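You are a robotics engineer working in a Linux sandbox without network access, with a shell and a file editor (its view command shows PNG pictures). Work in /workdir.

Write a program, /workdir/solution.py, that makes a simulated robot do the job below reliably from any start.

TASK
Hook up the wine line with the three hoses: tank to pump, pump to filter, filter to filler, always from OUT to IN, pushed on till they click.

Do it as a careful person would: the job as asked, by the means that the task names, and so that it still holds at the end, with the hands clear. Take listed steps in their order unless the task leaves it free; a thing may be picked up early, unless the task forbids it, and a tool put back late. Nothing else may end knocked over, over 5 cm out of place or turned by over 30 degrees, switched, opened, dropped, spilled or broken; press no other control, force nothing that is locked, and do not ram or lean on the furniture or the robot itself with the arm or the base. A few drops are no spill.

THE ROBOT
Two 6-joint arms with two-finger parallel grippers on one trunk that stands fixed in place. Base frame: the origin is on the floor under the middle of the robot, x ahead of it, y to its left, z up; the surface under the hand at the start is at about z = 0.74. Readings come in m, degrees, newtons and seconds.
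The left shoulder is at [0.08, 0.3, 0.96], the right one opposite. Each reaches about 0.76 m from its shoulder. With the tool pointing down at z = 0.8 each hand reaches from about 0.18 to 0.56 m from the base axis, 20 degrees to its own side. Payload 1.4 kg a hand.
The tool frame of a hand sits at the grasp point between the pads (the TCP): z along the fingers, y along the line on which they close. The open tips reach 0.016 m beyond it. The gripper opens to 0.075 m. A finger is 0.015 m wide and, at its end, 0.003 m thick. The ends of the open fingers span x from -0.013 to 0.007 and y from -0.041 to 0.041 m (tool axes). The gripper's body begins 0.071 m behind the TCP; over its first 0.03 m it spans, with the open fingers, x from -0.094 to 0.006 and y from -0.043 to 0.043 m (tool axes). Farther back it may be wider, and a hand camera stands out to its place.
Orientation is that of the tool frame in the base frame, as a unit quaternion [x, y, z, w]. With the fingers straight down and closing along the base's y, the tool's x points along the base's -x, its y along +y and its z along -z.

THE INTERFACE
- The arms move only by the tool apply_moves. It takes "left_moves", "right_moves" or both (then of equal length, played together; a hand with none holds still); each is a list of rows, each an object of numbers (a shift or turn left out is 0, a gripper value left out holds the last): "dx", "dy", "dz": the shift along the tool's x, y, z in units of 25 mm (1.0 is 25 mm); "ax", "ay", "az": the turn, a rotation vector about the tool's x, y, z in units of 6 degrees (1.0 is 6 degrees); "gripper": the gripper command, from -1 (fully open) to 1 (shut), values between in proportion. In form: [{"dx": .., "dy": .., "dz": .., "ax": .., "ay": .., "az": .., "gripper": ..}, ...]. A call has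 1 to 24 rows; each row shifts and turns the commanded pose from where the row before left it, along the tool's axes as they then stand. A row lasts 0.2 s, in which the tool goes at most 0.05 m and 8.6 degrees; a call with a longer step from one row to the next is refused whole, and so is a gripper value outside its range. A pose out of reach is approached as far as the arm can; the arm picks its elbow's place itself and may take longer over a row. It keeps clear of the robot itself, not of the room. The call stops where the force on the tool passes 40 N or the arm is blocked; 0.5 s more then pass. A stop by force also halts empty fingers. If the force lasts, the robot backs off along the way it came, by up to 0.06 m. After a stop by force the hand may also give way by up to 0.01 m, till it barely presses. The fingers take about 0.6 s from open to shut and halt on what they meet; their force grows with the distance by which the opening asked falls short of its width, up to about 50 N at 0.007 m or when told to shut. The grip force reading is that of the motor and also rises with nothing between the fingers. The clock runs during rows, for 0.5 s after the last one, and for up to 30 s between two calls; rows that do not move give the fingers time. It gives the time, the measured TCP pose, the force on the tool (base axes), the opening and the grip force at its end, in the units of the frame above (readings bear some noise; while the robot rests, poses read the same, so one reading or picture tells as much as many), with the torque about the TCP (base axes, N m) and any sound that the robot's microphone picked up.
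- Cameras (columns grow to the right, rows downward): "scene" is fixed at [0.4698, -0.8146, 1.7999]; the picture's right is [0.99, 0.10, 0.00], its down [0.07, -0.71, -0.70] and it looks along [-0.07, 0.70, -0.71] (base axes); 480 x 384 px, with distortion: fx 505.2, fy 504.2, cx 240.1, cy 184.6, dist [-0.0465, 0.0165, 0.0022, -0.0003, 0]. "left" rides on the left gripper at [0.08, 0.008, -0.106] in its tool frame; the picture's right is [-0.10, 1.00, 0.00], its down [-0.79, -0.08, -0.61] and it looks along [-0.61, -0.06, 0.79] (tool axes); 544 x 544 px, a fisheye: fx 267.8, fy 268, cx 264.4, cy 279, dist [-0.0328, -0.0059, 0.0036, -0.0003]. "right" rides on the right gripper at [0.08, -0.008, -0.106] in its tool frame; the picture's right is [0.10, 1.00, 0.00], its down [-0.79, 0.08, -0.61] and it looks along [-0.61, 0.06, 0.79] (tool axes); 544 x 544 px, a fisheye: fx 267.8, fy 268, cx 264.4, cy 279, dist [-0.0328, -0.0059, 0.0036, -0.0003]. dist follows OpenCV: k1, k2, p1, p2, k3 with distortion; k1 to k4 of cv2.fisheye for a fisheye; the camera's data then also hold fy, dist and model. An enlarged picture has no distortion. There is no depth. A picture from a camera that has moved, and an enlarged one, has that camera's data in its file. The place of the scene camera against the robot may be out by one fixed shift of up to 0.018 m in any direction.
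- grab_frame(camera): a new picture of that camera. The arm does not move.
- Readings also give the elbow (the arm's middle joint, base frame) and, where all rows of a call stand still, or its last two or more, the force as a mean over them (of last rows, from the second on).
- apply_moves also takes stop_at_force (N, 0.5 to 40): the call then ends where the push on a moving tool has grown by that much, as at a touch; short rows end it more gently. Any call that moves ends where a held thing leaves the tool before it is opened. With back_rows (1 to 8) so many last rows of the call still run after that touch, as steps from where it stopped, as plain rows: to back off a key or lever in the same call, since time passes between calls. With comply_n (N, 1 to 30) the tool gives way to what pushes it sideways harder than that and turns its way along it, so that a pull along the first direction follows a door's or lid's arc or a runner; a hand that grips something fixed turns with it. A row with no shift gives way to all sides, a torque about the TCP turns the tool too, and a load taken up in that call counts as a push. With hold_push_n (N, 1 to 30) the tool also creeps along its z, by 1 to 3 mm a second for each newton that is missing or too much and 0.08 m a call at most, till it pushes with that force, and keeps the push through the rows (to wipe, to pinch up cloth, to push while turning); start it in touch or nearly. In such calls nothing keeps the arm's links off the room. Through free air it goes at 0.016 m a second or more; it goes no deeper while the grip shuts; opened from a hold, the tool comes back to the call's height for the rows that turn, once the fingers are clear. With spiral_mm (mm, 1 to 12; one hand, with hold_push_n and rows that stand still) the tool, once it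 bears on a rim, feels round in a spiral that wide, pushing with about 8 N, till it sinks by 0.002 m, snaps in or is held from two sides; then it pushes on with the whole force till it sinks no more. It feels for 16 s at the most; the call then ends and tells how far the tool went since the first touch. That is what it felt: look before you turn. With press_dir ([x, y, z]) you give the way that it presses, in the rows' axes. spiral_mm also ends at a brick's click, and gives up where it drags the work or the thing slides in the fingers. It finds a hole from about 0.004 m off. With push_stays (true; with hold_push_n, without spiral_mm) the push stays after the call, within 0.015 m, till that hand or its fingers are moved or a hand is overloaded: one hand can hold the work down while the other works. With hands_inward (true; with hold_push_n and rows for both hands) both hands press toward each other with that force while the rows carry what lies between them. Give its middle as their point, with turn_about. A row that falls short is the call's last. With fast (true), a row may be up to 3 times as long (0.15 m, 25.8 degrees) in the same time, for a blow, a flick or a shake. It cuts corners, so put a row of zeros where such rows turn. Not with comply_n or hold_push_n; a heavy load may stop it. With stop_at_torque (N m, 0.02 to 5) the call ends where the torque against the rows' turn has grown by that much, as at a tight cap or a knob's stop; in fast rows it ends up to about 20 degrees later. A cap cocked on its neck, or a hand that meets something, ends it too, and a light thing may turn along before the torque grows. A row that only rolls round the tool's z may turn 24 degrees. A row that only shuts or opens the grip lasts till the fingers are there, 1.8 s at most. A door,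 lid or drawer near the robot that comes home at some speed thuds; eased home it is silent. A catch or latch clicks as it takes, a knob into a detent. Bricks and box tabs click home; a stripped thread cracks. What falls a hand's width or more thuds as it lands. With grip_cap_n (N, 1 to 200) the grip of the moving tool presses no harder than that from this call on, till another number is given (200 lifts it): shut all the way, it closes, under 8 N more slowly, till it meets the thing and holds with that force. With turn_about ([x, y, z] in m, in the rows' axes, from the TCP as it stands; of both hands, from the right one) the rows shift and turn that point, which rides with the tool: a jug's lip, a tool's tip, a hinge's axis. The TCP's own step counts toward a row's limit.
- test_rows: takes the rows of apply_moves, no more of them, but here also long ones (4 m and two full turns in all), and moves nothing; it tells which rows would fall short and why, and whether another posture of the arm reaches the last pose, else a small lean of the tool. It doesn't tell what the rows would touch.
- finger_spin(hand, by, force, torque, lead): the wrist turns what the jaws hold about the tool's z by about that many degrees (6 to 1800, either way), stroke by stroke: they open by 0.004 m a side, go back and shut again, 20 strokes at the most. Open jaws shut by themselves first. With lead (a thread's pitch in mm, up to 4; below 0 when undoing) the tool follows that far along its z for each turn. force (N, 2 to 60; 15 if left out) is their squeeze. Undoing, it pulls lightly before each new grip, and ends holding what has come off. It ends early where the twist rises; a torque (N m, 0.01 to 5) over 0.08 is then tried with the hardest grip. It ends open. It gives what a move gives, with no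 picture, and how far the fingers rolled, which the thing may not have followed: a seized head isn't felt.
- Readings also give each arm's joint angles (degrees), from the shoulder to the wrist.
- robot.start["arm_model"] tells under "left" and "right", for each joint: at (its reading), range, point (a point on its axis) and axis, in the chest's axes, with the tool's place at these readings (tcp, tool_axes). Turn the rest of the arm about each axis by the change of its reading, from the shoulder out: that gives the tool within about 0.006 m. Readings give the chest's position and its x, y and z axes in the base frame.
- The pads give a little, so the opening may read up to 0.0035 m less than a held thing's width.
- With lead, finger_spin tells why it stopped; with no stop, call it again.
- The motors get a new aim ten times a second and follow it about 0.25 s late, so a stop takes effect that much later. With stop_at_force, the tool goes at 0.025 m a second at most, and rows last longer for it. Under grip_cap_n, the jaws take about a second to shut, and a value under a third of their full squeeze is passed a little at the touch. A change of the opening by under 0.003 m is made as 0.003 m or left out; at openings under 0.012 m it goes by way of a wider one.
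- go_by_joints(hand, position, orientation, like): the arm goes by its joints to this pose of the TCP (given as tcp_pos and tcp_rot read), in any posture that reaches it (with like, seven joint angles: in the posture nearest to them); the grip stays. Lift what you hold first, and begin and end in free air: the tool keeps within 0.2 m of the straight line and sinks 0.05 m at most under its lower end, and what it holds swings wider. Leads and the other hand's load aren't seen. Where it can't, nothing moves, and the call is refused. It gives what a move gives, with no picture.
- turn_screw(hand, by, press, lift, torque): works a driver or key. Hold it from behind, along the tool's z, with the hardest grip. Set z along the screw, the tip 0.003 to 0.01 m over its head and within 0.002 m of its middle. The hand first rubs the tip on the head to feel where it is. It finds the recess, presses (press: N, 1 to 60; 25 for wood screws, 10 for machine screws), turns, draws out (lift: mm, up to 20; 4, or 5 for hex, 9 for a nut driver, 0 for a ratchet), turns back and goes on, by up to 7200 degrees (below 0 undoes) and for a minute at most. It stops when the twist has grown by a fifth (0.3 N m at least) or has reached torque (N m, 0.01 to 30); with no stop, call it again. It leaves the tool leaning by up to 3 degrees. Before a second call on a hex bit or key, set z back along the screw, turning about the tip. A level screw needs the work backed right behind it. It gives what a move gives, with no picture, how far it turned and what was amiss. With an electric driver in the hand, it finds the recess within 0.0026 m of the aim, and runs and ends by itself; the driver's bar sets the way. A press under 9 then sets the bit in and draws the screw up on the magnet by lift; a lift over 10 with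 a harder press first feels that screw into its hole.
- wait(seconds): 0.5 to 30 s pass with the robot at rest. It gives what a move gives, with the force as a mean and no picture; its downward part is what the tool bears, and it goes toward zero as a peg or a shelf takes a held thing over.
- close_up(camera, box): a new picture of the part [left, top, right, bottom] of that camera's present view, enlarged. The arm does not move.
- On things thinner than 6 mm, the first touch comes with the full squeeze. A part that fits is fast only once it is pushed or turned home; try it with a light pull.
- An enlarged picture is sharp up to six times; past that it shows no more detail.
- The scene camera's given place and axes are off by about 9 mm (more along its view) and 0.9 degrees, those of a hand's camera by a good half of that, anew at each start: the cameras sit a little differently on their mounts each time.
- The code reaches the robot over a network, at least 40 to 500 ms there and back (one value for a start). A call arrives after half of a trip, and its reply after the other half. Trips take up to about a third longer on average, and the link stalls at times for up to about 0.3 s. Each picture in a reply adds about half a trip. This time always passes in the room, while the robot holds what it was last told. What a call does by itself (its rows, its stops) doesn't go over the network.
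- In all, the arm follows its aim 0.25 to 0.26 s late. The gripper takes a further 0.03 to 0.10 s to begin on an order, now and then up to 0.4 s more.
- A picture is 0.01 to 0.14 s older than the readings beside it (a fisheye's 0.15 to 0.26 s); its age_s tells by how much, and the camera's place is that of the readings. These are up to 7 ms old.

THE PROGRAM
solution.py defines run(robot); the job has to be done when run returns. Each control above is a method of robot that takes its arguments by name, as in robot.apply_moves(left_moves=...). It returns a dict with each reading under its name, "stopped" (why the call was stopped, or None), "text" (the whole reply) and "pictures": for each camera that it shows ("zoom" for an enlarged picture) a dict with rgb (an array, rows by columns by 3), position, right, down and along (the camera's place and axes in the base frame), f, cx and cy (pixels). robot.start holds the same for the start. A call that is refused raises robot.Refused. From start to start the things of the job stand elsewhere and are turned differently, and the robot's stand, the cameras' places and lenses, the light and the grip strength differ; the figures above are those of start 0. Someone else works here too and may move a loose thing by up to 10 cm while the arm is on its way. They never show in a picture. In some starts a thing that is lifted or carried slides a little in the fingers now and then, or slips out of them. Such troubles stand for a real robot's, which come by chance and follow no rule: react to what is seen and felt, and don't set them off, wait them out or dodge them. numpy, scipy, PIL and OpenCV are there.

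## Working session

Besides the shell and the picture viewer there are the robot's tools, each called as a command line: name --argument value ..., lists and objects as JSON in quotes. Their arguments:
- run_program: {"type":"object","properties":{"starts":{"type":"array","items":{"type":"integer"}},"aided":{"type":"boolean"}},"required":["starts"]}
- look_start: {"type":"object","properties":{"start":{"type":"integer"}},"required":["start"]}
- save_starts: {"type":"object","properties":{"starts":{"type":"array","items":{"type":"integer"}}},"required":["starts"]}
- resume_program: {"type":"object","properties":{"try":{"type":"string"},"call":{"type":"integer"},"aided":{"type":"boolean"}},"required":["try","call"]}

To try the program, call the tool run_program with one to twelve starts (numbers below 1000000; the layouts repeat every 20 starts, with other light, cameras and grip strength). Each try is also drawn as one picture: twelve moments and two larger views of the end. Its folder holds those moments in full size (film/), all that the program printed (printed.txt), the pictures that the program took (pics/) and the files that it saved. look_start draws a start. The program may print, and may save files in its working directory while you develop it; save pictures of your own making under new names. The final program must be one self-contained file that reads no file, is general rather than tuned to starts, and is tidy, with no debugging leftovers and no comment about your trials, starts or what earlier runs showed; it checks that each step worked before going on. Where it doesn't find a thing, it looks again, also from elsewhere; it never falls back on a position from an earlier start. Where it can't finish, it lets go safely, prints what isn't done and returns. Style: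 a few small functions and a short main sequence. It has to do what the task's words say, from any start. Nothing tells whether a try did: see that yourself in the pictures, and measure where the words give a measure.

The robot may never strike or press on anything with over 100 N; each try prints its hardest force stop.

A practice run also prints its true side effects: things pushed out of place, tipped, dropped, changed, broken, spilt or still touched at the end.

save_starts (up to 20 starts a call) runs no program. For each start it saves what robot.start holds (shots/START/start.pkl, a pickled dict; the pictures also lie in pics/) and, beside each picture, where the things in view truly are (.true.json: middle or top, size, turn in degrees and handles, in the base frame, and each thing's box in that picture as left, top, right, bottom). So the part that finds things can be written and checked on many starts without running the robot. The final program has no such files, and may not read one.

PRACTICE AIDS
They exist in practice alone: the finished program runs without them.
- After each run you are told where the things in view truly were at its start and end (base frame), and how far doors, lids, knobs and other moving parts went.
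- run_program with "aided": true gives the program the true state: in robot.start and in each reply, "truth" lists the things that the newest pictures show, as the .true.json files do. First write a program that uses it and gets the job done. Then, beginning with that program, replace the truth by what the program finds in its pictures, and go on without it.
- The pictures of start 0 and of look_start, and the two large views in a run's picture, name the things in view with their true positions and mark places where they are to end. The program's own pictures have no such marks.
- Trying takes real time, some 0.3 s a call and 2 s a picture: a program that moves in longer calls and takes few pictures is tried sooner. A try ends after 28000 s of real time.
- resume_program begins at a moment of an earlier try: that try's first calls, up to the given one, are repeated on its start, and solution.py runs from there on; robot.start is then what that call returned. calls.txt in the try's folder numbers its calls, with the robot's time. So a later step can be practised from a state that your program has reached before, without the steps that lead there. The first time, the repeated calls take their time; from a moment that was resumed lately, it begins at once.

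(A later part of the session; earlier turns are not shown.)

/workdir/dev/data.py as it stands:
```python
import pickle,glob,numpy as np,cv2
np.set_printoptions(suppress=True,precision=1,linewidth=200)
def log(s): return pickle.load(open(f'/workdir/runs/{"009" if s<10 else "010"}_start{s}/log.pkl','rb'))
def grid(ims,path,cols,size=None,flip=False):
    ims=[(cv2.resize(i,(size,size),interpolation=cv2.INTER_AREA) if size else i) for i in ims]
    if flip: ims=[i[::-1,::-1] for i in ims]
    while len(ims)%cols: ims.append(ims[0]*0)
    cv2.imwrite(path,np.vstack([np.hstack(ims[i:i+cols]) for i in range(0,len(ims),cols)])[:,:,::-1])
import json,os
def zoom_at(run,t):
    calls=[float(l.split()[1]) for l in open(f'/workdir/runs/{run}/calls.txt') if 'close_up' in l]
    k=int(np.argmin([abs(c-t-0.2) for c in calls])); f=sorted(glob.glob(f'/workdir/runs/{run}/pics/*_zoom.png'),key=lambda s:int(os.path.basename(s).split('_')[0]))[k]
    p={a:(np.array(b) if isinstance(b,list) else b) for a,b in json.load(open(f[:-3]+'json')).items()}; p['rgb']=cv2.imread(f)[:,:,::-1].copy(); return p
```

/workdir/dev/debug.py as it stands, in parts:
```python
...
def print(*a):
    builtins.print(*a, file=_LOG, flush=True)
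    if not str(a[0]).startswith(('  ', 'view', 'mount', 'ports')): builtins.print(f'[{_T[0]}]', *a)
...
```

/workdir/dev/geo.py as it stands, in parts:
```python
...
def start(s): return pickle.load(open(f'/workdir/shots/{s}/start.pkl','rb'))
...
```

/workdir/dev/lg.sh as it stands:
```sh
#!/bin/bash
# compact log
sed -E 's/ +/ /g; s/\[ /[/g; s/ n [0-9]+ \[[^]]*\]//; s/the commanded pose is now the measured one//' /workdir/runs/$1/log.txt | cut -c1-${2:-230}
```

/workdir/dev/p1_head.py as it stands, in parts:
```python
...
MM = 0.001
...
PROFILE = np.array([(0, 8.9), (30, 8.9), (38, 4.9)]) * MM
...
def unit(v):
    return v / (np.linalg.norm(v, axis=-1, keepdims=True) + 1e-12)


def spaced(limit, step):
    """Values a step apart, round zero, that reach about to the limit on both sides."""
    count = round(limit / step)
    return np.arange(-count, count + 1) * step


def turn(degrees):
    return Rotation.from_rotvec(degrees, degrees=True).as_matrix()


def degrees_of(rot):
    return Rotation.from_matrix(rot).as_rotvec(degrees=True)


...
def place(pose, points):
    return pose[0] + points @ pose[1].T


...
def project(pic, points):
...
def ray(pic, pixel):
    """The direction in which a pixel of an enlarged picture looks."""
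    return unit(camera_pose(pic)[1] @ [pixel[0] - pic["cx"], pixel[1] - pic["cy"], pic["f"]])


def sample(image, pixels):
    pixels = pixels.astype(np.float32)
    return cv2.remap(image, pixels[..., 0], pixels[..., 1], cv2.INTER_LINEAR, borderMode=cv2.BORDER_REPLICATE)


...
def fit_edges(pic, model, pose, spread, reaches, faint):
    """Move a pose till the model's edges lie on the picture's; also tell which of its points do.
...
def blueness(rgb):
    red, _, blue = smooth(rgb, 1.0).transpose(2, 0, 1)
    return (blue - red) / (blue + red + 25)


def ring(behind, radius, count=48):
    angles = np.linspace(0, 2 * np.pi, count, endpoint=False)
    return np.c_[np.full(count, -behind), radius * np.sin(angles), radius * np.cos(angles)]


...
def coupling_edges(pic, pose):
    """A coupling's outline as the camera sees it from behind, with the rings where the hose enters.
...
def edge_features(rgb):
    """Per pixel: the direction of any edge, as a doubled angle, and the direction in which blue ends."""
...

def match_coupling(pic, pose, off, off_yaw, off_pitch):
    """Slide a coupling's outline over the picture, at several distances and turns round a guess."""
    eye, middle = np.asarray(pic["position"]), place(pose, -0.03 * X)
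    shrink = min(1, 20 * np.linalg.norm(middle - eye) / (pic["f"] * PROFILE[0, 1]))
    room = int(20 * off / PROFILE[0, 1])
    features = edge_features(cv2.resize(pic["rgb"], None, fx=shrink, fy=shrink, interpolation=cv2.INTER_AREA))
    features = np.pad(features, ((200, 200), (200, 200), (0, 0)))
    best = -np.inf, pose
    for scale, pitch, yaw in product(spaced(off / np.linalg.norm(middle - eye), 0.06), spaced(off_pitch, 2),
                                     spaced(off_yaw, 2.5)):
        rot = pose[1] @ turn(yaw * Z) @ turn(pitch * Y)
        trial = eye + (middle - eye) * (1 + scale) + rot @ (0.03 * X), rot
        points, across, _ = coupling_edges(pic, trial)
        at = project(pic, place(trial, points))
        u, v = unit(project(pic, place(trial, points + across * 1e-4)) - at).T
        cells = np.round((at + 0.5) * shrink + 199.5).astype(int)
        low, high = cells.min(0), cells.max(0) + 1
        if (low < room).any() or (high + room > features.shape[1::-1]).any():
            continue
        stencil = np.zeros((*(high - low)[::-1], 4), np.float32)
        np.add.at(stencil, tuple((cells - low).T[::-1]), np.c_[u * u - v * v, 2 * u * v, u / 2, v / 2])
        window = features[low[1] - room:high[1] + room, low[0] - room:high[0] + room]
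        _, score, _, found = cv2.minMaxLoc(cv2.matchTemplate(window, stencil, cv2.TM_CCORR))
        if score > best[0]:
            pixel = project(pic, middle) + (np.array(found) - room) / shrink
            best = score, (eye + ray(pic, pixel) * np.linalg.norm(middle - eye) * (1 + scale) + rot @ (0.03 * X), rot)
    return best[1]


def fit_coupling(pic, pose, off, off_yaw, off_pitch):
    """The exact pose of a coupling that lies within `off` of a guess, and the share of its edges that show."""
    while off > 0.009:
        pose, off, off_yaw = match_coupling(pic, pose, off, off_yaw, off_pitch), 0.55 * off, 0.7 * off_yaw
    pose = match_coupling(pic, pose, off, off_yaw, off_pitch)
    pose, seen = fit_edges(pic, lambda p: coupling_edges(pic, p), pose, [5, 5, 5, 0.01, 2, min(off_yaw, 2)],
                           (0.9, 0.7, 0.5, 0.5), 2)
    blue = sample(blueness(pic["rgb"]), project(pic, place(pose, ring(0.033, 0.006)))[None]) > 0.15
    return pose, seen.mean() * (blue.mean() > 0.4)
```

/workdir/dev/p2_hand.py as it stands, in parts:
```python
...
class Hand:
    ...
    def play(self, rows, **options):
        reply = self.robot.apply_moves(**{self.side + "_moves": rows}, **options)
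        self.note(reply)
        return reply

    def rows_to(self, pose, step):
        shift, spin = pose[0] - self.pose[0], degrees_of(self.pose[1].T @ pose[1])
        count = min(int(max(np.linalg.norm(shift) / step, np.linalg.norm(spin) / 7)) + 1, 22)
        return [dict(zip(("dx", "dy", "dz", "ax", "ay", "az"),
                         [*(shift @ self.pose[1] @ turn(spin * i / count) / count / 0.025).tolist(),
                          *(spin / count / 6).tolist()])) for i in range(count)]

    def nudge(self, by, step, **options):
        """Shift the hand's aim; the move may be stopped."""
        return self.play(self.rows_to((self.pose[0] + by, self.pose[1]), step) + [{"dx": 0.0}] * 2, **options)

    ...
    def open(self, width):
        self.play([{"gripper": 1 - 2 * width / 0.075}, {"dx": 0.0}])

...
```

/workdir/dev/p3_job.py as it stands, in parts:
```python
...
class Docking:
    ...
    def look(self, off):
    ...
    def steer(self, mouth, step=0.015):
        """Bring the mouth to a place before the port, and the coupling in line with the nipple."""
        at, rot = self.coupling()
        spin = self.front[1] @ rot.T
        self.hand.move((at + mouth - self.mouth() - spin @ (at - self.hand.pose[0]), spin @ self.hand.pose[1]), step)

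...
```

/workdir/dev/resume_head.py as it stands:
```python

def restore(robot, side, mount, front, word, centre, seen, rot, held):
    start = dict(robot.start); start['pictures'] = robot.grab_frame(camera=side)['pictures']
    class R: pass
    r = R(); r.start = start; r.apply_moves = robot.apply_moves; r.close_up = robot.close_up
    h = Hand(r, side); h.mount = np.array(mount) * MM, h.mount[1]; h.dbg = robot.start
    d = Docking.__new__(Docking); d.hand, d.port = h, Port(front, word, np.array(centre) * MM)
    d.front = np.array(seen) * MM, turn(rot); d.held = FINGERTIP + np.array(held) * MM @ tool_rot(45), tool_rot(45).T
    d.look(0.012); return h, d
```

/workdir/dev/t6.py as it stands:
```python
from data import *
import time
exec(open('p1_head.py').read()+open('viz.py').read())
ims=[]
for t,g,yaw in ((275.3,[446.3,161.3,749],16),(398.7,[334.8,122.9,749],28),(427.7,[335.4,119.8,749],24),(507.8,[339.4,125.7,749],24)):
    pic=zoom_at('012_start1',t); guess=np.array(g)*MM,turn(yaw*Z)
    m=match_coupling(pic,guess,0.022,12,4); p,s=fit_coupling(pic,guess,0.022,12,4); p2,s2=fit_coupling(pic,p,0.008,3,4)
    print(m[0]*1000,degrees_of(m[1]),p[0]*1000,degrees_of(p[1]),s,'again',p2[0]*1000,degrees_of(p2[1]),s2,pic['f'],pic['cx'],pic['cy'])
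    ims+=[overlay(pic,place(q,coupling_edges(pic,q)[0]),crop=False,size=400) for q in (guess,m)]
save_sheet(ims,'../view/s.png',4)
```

```bash
cd /workdir/dev && python3 - <<'E'
t=open('p1_head.py').read()
a=t.index('def match_coupling')
t=t[:a]+'''def match_coupling(pic, pose, off, off_yaw, off_pitch):
    """Slide a coupling's outline over the picture, round a guess; give the best pose for each pitch, best first."""
    eye, middle = np.asarray(pic["position"]), place(pose, -0.03 * X)
    distance = np.linalg.norm(middle - eye)
    shrink = min(1, 20 * distance / (pic["f"] * PROFILE[0, 1]))
    room = int(26 * off / PROFILE[0, 1])
    features = edge_features(cv2.resize(pic["rgb"], None, fx=shrink, fy=shrink, interpolation=cv2.INTER_AREA))
    features = np.pad(features, ((200, 200), (200, 200), (0, 0)))
    best = {}
    for scale, pitch, yaw in product(spaced(off / distance, 0.05), spaced(off_pitch, 2), spaced(off_yaw, 2.5)):
        rot = pose[1] @ turn(yaw * Z) @ turn(pitch * Y)
        trial = eye + (middle - eye) * (1 + scale) + rot @ (0.03 * X), rot
        points, across, _ = coupling_edges(pic, trial)
        at = project(pic, place(trial, points))
        u, v = unit(project(pic, place(trial, points + across * 1e-4)) - at).T
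        cells = np.round((at + 0.5) * shrink + 199.5).astype(int)
        low, high = cells.min(0), cells.max(0) + 1
        if (low < room).any() or (high + room > features.shape[1::-1]).any():
            continue
        stencil = np.zeros((*(high - low)[::-1], 4), np.float32)
        np.add.at(stencil, tuple((cells - low).T[::-1]), np.c_[u * u - v * v, 2 * u * v, u / 2, v / 2])
        window = features[low[1] - room:high[1] + room, low[0] - room:high[0] + room]
        _, score, _, found = cv2.minMaxLoc(cv2.matchTemplate(window, stencil, cv2.TM_CCORR))
        if score > best.get(pitch, (0,))[0]:
            pixel = project(pic, middle) + (np.array(found) - room) / shrink
            best[pitch] = score, (eye + ray(pic, pixel) * distance * (1 + scale) + rot @ (0.03 * X), rot)
    return [match for _, match in sorted(best.values(), key=lambda match: -match[0])] or [pose]


def fit_coupling(pic, pose, off, off_yaw, off_pitch):
    """The exact pose of a coupling that lies within `off` of a guess, and the share of its edges that show."""
    while off > 0.009:
        pose, off, off_yaw = match_coupling(pic, pose, off, off_yaw, 0)[0], 0.55 * off, 0.7 * off_yaw
    fits = [fit_edges(pic, lambda p: coupling_edges(pic, p), guess, [5, 5, 5, 0.01, 2, min(off_yaw, 2)],
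                      (0.9, 0.7, 0.5, 0.5), 2)
            for guess in [pose] + match_coupling(pic, pose, off, off_yaw, off_pitch)[:3]]
    pose, seen = max(fits, key=lambda fit: fit[1].mean())
    blue = sample(blueness(pic["rgb"]), project(pic, place(pose, ring(0.033, 0.006)))[None]) > 0.15
    return pose, seen.mean() * (blue.mean() > 0.4)
'''
open('p1_head.py','w').write(t)
E
sed -i 's/m=match_coupling(pic,guess,0.022,12,4);/m=match_coupling(pic,guess,0.022,12,0)[0]; t0=time.time();/; s/; p2,s2=/; print(round(time.time()-t0,2),end=" "); p2,s2=/' t6.py; python3 t6.py | cut -c1-200
cat > exp4.py <<'E'

def _run(robot):
    h, d = restore(robot, 'left', [83.8, 7, -111], ('TANK', ('OUT',)), 'OUT', [512, 263, 790], [514, 275, 803], [-1.6, -3.9, 4.7], [20.1, 0.3, 6.7])
    def aim(y, z):
        d.steer(np.array([-0.032, y * MM, z * MM]), 0.004); d.look(0.008)
        for x in (-0.026, -0.023):
            d.steer(np.array([x, y * MM, z * MM])); d.look(0.006)
    def txt(r): print('  TEXT', [(k, v) for k, v in r.items() if 'left' not in k and 'right' not in k and 'chest' not in k and k not in ('text', 'pictures', 'truth', 'stopped', 'stops so far')])
    for y, z, kw in ((1.5, -1, {}), (-1.5, 2, {}), (0, -1.5, {}), (-2, 0, {'comply_n': 3}), (1, 2.5, {'hold_push_n': 4}), (1, -1, {'hold_push_n': 4})):
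        aim(y, z); print('  == spiral', y, z, kw)
        try: r = h.play([{'dx': 0.0}] * 4, **{**dict(hold_push_n=8, spiral_mm=3, press_dir=(X @ h.pose[1]).tolist()), **kw}); txt(r); d.look(0.012)
        except robot.Refused as e: print('  refused', e)
    print('  == comply')
    for i in range(6):
        r = h.nudge(0.008 * X, 0.002, comply_n=1); d.look(0.008)
        if r.get('heard') or r['stopped']: break
E
cat p1_head.py p1b_tips.py p1c_map.py p2_hand.py p3_job.py viz.py debug.py resume_head.py exp4.py > ../solution.py
```

```text
0.57 [452.4 152.5 758.1] [ 0.   0.  23.5] [451.7 150.4 760.6] [ 0.5 -3.2 19.3] 0.921875 again [452.1 150.4 760.4] [ 0.6 -3.4 19.3] 0.9010416666666666 910.0 284.3 663.5
0.75 [356.9 110.7 745.9] [ 0.   0.  40.5] [346.6 102.8 756.8] [ 0.5 -2.  30.2] 0.8854166666666666 again [346.5 102.8 756.9] [ 0.5 -1.9 30.2] 0.8697916666666666 679.4 156.5 696.8
0.76 [362.9 109.6 741.9] [ 0.   0.  36.5] [346.8 102.8 756.4] [ 0.4 -1.5 30.4] 0.8263157894736842 again [346.  102.5 756.8] [ 0.3 -0.9 30.2] 0.868421052631579 647.5 157.5 694.8
0.62 [340.4 132.7 759.2] [ 0.   0.  21.5] [335.2 129.9 764.4] [ 0.6 -3.  25.7] 0.8229166666666666 again [334.9 129.7 764.5] [ 0.6 -2.9 25.7] 0.8177083333333334 800.3 -0.8 664.4
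```

resume_program --try "runs/012_start1" --call 158 --aided true

```text
start 1: the program ran to its end; ended at 312 s after 62 calls; force stops 0; side effects: wl hose0 a is still touched; picture: runs/014_start1/film.png
truly, at the start (base frame, m): wine hose middle [0.315, 0.252, 0.745]; hose coupling middle [0.433, 0.326, 0.749], turned -95.0 degrees; hose coupling middle [0.418, 0.157, 0.749], turned -95.0 degrees; wine hose middle [0.257, -0.017, 0.744]; hose coupling middle [0.319, 0.109, 0.749], turned -64.0 degrees; hose coupling middle [0.395, -0.043, 0.749], turned -64.0 degrees; wine hose middle [0.236, -0.248, 0.744]; hose coupling middle [0.355, -0.176, 0.749], turned -96.0 degrees; hose coupling middle [0.338, -0.344, 0.749], turned -96.0 degrees
truly, at the end (base frame, m): wine hose middle [0.344, 0.216, 0.76]; hose coupling middle [0.48, 0.27, 0.791], turned -90.0 degrees; hose coupling middle [0.427, 0.138, 0.749], turned -85.0 degrees; wine hose middle [0.257, -0.017, 0.744]; hose coupling middle [0.319, 0.109, 0.749], turned -64.0 degrees; hose coupling middle [0.395, -0.043, 0.749], turned -64.0 degrees; wine hose middle [0.236, -0.248, 0.744]; hose coupling middle [0.355, -0.176, 0.749], turned -96.0 degrees; hose coupling middle [0.338, -0.344, 0.749], turned -96.0 degrees
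[311.6] real 184
```

```bash
cd /workdir && dev/lg.sh 014_start1 330 | grep -B1 -A2 -E "==|!" | grep -v '^--'; dev/lg.sh 014_start1 | tail -5;  dev/lg.sh 014_start1 | grep dock | awk '{print $(NF-4)}' | tr '\n' ' '
```

```text
 dock t=215.0 mouth [-23.4 1.6 -0.7] rot [0.2 -0.2 -0.3] held [20.2 0.1 6.6] [0. 0.4 -0.3] 0.85 F [-3.8 0.5 1.9]
 == spiral 1.5 -1 {}
 ! t=218.8 left stopped=stopped in row 4 (left hand): it sank and bears again, or is held from two sides;  heard=None F=[-2.5, -0.6, 3.6]
 TEXT [('clock', 218.8)]
 dock t=218.8 mouth [-12.5 0. 0.5] rot [0. 1.9 -0.4] held [20.4 -0. 6.7] [0. 0.1 -0.3] 0.84 F [-9. -0.2 5.8]
 dock t=224.9 mouth [-23.9 -1.4 1.4] rot [-0.2 -0.1 0.2] held [20.1 0.4 6.7] [-0. 0.5 -0.1] 0.83 F [-4.1 1. 2.3]
 == spiral -1.5 2 {}
 ! t=229.4 left stopped=stopped in row 4 (left hand): it sank and bears again, or is held from two sides;  heard=None F=[-3.4, -0.7, 3.4]
 TEXT [('clock', 229.4)]
 dock t=229.4 mouth [-12.6 0. 0.5] rot [1.2 3.2 0.7] held [20.1 -0. 6.8] [0. 0.4 -0.3] 0.85 F [-9.3 1. 4.1]
 dock t=235.9 mouth [-23.4 0.5 -0.7] rot [-0.1 -0.2 -0. ] held [20.1 0.1 6.7] [0. 0.5 -0.2] 0.85 F [-3.4 0.4 1.5]
 == spiral 0 -1.5 {}
 ! t=240.2 left stopped=stopped in row 4 (left hand): it sank and bears again, or is held from two sides;  heard=None F=[-2.8, 0.8, 3.2]
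 TEXT [('clock', 240.2)]
 dock t=240.2 mouth [-12.8 0. 0.5] rot [0.4 2.8 0.1] held [20.1 0.2 6.9] [0. 0.3 -0.3] 0.85 F [-9.2 -0.1 5.2]
 dock t=246.4 mouth [-21.5 -2.4 2. ] rot [-0.1 -0.3 0. ] held [20.2 0.1 6.6] [-0. 0.3 -0.2] 0.85 F [-3.8 0.3 1.9]
 == spiral -2 0 {'comply_n': 3}
 ! t=250.5 left stopped=stopped in row 4 (left hand): it sank and bears again, or is held from two sides;  heard=None F=[-3.2, -0.4, 2.8]
 TEXT [('clock', 250.5)]
 dock t=250.5 mouth [-12.6 0.1 0.5] rot [1. 2.4 0.7] held [20.4 0.4 6.6] [-0. -0.1 -0.1] 0.83 F [-8.9 0.8 5. ]
 dock t=256.8 mouth [-22.1 1.6 4.3] rot [-0.2 -0.6 -0.1] held [20.4 -0.1 6.6] [0. 0.1 -0.3] 0.82 F [-3.7 -0.5 1.6]
 == spiral 1 2.5 {'hold_push_n': 4}
 ! t=273.7 left stopped=stopped in row 4 (left hand): it sank and bears again, or is held from two sides;  heard=snap F=[-0.5, -0.5, -0.6]
 TEXT [('clock', 273.7), ('heard', 'snap')]
 dock t=273.7 mouth [-8.2 0. 0.3] rot [0.5 4.5 -0.5] held [20. -0.1 6.9] [0. 0.2 -0.3] 0.83 F [-7.5 -0.4 1. ]
 ! t=276.8 left stopped=None heard=pop F=[3.7, -0.2, -1.7]
 dock t=276.8 mouth [-31. 3.6 -3.2] rot [0.3 0.5 -0.3] held [20.1 -0.1 6.7] [0. 0.2 -0.3] 0.86 F [3.7 0.1 -3.1]
 dock t=278.5 mouth [-25. 1.5 0.9] rot [-0. -0.6 -0. ] held [20.4 -0.1 6.7] [0. -0. -0.4] 0.83 F [-2.1 1.1 2. ]
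 dock t=280.3 mouth [-22.3 1.1 0.4] rot [0.1 -0.4 0.1] held [20. 0.1 6.6] [0. 0.3 -0.3] 0.84 F [-3.7 1.4 1.4]
 == spiral 1 -1 {'hold_push_n': 4}
 ! t=295.9 left stopped=stopped in row 4 (left hand): it sank and bears again, or is held from two sides;  heard=None F=[1.1, -1.2, -6.0]
 TEXT [('clock', 295.9)]
 dock t=295.9 mouth [-11.7 0. 0.4] rot [-0. 6.7 -0. ] held [20. 0.2 7.1] [0. -0. -0.2] 0.83 F [-7.9 -0.2 2.6]
 == comply
 dock t=298.5 mouth [-11.3 0. 0.5] rot [-0.7 3.7 -0.3] held [20.1 -0.2 6.6] [0. -0. -0.4] 0.86 F [4.3 -1.9 -5.3]
 dock t=301.1 mouth [-11.5 0. 0.6] rot [-0.7 4.5 -0.3] held [20. -0.3 6.8] [0. 0.1 -0.4] 0.88 F [5.4 -1.8 -8.9]
 dock t=303.7 mouth [-11.5 0. 0.6] rot [-0.7 4.3 -0.4] held [19.9 -0. 7.1] [0. 0. -0.3] 0.83 F [7.3 -1.7 -12.7]
 dock t=306.3 mouth [-11.6 0. 0.6] rot [-0.7 4.6 -0.4] held [19.9 0. 6.5] [0. 0.2 -0.3] 0.87 F [10.1 -2. -15.8]
 dock t=308.9 mouth [-11.7 0. 0.6] rot [-0.8 4.6 -0.3] held [20. 0.2 6.8] [0. 0.1 -0.2] 0.85 F [10.6 -2.2 -18.2]
 dock t=311.6 mouth [-11.6 0. 0.5] rot [-0.8 4.8 -0.4] held [20. 0.4 6.7] [0. 0.2 -0.1] 0.83 F [10.1 -2.3 -19.5]
real 184
0.85 F 0.85 0.85 0.84 0.85 0.8 0.83 0.85 0.82 0.85 0.85 0.85 0.8 0.83 0.85 F 0.84 0.84 0.82 F 0.86 F 0.84 0.83 0.86 0.88 0.83 0.87 0.85 0.83 
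```

```bash
cd /workdir/dev && cat > exp4.py <<'E'

def jac(robot, h, q, point):
    m = ARM[h.side]; origin, rot = np.array([0, 0, 0.96]), np.eye(3); cols = []
    for at, now, p, a in zip(m['at'], q, m['point'], m['axis']):
        axis, pivot = rot @ a, origin + rot @ p
        cols.append(np.r_[np.cross(axis, point - pivot), axis]); spin = turn(axis * (now - at))
        origin, rot = pivot + spin @ (origin - pivot), spin @ rot
    return np.array(cols).T
def _run(robot):
    h, d = restore(robot, 'left', [83.8, 7, -111], ('TANK', ('OUT',)), 'OUT', [512, 263, 790], [514, 275, 803], [-1.6, -3.9, 4.7], [20.1, 0.3, 6.7])
    h.play([{'dx': 0.0}] * 4, hold_push_n=8, spiral_mm=3, press_dir=(X @ h.pose[1]).tolist())
    r = h.play([{'dx': 0.0}] * 3); rec = [(np.zeros(6), r)]
    for v in ([3,0,0,0,0,0],[3,0,2,0,0,0],[0,0,3,0,0,0],[0,0,0,0,-1,0],[0,0,-2,0,0,0],[0,0,0,0,1,0],[0,3,0,0,0,0],[0,3,0,0,0,0],[0,-6,0,0,0,0],[0,-6,0,0,0,0],[0,6,0,0,0,0],[0,0,0,0,0,2],[0,0,0,0,0,-4],[0,0,0,0,0,2],[0,0,0,3,0,0],[0,0,0,-6,0,0],[0,0,0,3,0,0],[-4,0,0,0,0,0]):
        v = np.array(v, float); r = h.play(h.rows_to((h.pose[0] + v[:3] * MM, turn(v[3:]) @ h.pose[1]), 0.002) + [{'dx': 0.0}] * 2); rec.append((v, r))
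    pickle.dump(rec, open('rec.pkl', 'wb'))
E
cat p1_head.py p1b_tips.py p1c_map.py p2_hand.py p3_job.py viz.py debug.py resume_head.py exp4.py > ../solution.py
```

```text
(no output)
```

resume_program --try "runs/012_start1" --call 158 --aided true

```text
start 1: the program ran to its end; ended at 242 s after 22 calls; force stops 0; side effects: wl hose0 a is still touched; picture: runs/015_start1/film.png
truly, at the start (base frame, m): wine hose middle [0.315, 0.252, 0.745]; hose coupling middle [0.433, 0.326, 0.749], turned -95.0 degrees; hose coupling middle [0.418, 0.157, 0.749], turned -95.0 degrees; wine hose middle [0.257, -0.017, 0.744]; hose coupling middle [0.319, 0.109, 0.749], turned -64.0 degrees; hose coupling middle [0.395, -0.043, 0.749], turned -64.0 degrees; wine hose middle [0.236, -0.248, 0.744]; hose coupling middle [0.355, -0.176, 0.749], turned -96.0 degrees; hose coupling middle [0.338, -0.344, 0.749], turned -96.0 degrees
truly, at the end (base frame, m): wine hose middle [0.343, 0.216, 0.758]; hose coupling middle [0.48, 0.27, 0.791], turned -90.0 degrees; hose coupling middle [0.426, 0.139, 0.749], turned -85.0 degrees; wine hose middle [0.257, -0.017, 0.744]; hose coupling middle [0.319, 0.109, 0.749], turned -64.0 degrees; hose coupling middle [0.395, -0.043, 0.749], turned -64.0 degrees; wine hose middle [0.236, -0.248, 0.744]; hose coupling middle [0.355, -0.176, 0.749], turned -96.0 degrees; hose coupling middle [0.338, -0.344, 0.749], turned -96.0 degrees
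[241.9] real 44
```

```bash
cd /workdir/dev && cat > t7.py <<'E'
from data import *
import geo
exec(open('p1_head.py').read()+open('exp4.py').read())
ARM=geo.start(1)['arm_model']
class H: side='left'
rec=pickle.load(open('../runs/015_start1/rec.pkl','rb')); idx=[0,1,3,4,5,6]
A=[];B=[]; lag=np.zeros(6)
for (_,a),(v,b) in zip(rec,rec[1:]):
    J=jac(0,H,b['left_joint angles'],np.array(b['left_tcp_pos']))[:,idx]
    Ra,Rb=[Rotation.from_quat(r['left_tcp_rot']).as_matrix() for r in (a,b)]
    moved=np.r_[np.array(b['left_tcp_pos'])-a['left_tcp_pos'],np.radians(degrees_of(Rb@Ra.T))]
    lag=lag+np.linalg.solve(J,np.r_[v[:3]*MM,np.radians(v[3:])]-moved)
    W=np.r_[b.get('left_mean force',b['left_ft_force']),b['left_moment']]
    A.append(lag); B.append(-J.T@W); print(v,W,b['stopped'],b.get('heard'),moved[:3]*1000,np.degrees(moved[3:]))
A=np.array(A);B=np.array(B)
for i in range(6):
    k=np.polyfit(A[:,i],B[:,i],1); print(i,k,np.std(B[:,i]).round(3),np.std(B[:,i]-np.polyval(k,A[:,i])).round(3))
E
python3 t7.py
```

```text
[3. 0. 0. 0. 0. 0.] [-11.4   0.5   8.8  -0.   -0.1   0. ] None None [ 0.4  0.  -0.5] [0.1 0.4 0. ]
[3. 0. 2. 0. 0. 0.] [-11.3  -0.1   9.3  -0.   -0.2   0. ] None None [0.5 0.5 0.1] [ 0.1  0.6 -0.1]
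[0. 0. 3. 0. 0. 0.] [-5.8 -0.3  1.6  0.  -0.1  0.1] None None [ 0.1 -0.1  1.1] [-0.1  0.3 -0. ]
[ 0.  0.  0.  0. -1.  0.] [-0.4 -0.6  0.4 -0.  -0.1  0. ] None None [-0.2  0.4  0. ] [-0.1 -0.9  0.1]
[ 0.  0. -2.  0.  0.  0.] [-5.4  0.1  6.7 -0.   0.1 -0. ] None None [-0.2 -0.6 -0.6] [ 0.   0.  -0.1]
[0. 0. 0. 0. 1. 0.] [-9.1  0.1  5.1 -0.  -0.1  0. ] None None [0.3 0.5 0.2] [-0.1  0.6 -0. ]
[0. 3. 0. 0. 0. 0.] [-10.4  -1.3   8.1   0.   -0.2   0. ] None None [ 0.4  1.2 -0.2] [-0.5  0.2 -0.2]
[0. 3. 0. 0. 0. 0.] [-6.8 -2.2  7.7 -0.  -0.1  0. ] None None [-0.1  0.4 -0.2] [-0.4 -0.  -0.3]
[ 0. -6.  0.  0.  0.  0.] [-11.4   1.2   8.8  -0.1  -0.1  -0.1] None None [-0.2 -2.8  0.2] [0.7 0.  0.1]
[ 0. -6.  0.  0.  0.  0.] [-10.    1.7   6.8  -0.   -0.1  -0. ] None None [ 0.1 -1.9  0. ] [0.8 0.  0.3]
[0. 6. 0. 0. 0. 0.] [-5.9 -0.9  8.2 -0.  -0.   0. ] None None [0.2 3.1 0. ] [-0.3 -0.   0.2]
[0. 0. 0. 0. 0. 2.] [-9.2  1.1  6.7 -0.1 -0.1 -0.1] None None [ 0.1 -1.4  0.3] [-0.1 -0.1  1.4]
[ 0.  0.  0.  0.  0. -4.] [-7.1 -0.4  7.8 -0.1 -0.1  0. ] None None [ 0.3  1.5 -0.5] [ 0.1 -0.1 -2.8]
[0. 0. 0. 0. 0. 2.] [-7.5  0.5  7.  -0.  -0.1 -0.1] None None [-0.1 -0.3  0. ] [-0.2 -0.   0.8]
[0. 0. 0. 3. 0. 0.] [-6.3  0.6  2.7 -0.  -0.   0. ] None None [-0.1 -1.3  0.9] [2.5 0.1 0.4]
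[ 0.  0.  0. -6.  0.  0.] [-5.9  0.2  4.4  0.1 -0.2  0. ] None None [ 0.5  1.9 -0.5] [-4.7 -0.1 -0.1]
[0. 0. 0. 3. 0. 0.] [-7.2  0.9  6.  -0.1 -0.1  0. ] None None [-0.2 -1.9 -0.3] [1.6 0.1 0. ]
[-4.  0.  0.  0.  0.  0.] [ 2.4 -0.2 -0.1 -0.1  0.  -0. ] None None [-0.4 -0.2  0.5] [ 0.1 -0.9  0.1]
0 [47.6 -0.3] 0.335 0.315
1 [131.7   1.2] 0.764 0.674
2 [267.5  -0.1] 0.836 0.683
3 [17.3 -0.2] 0.413 0.398
4 [ 5.7 -0. ] 0.133 0.125
5 [ 9.3 -0. ] 0.064 0.037
```

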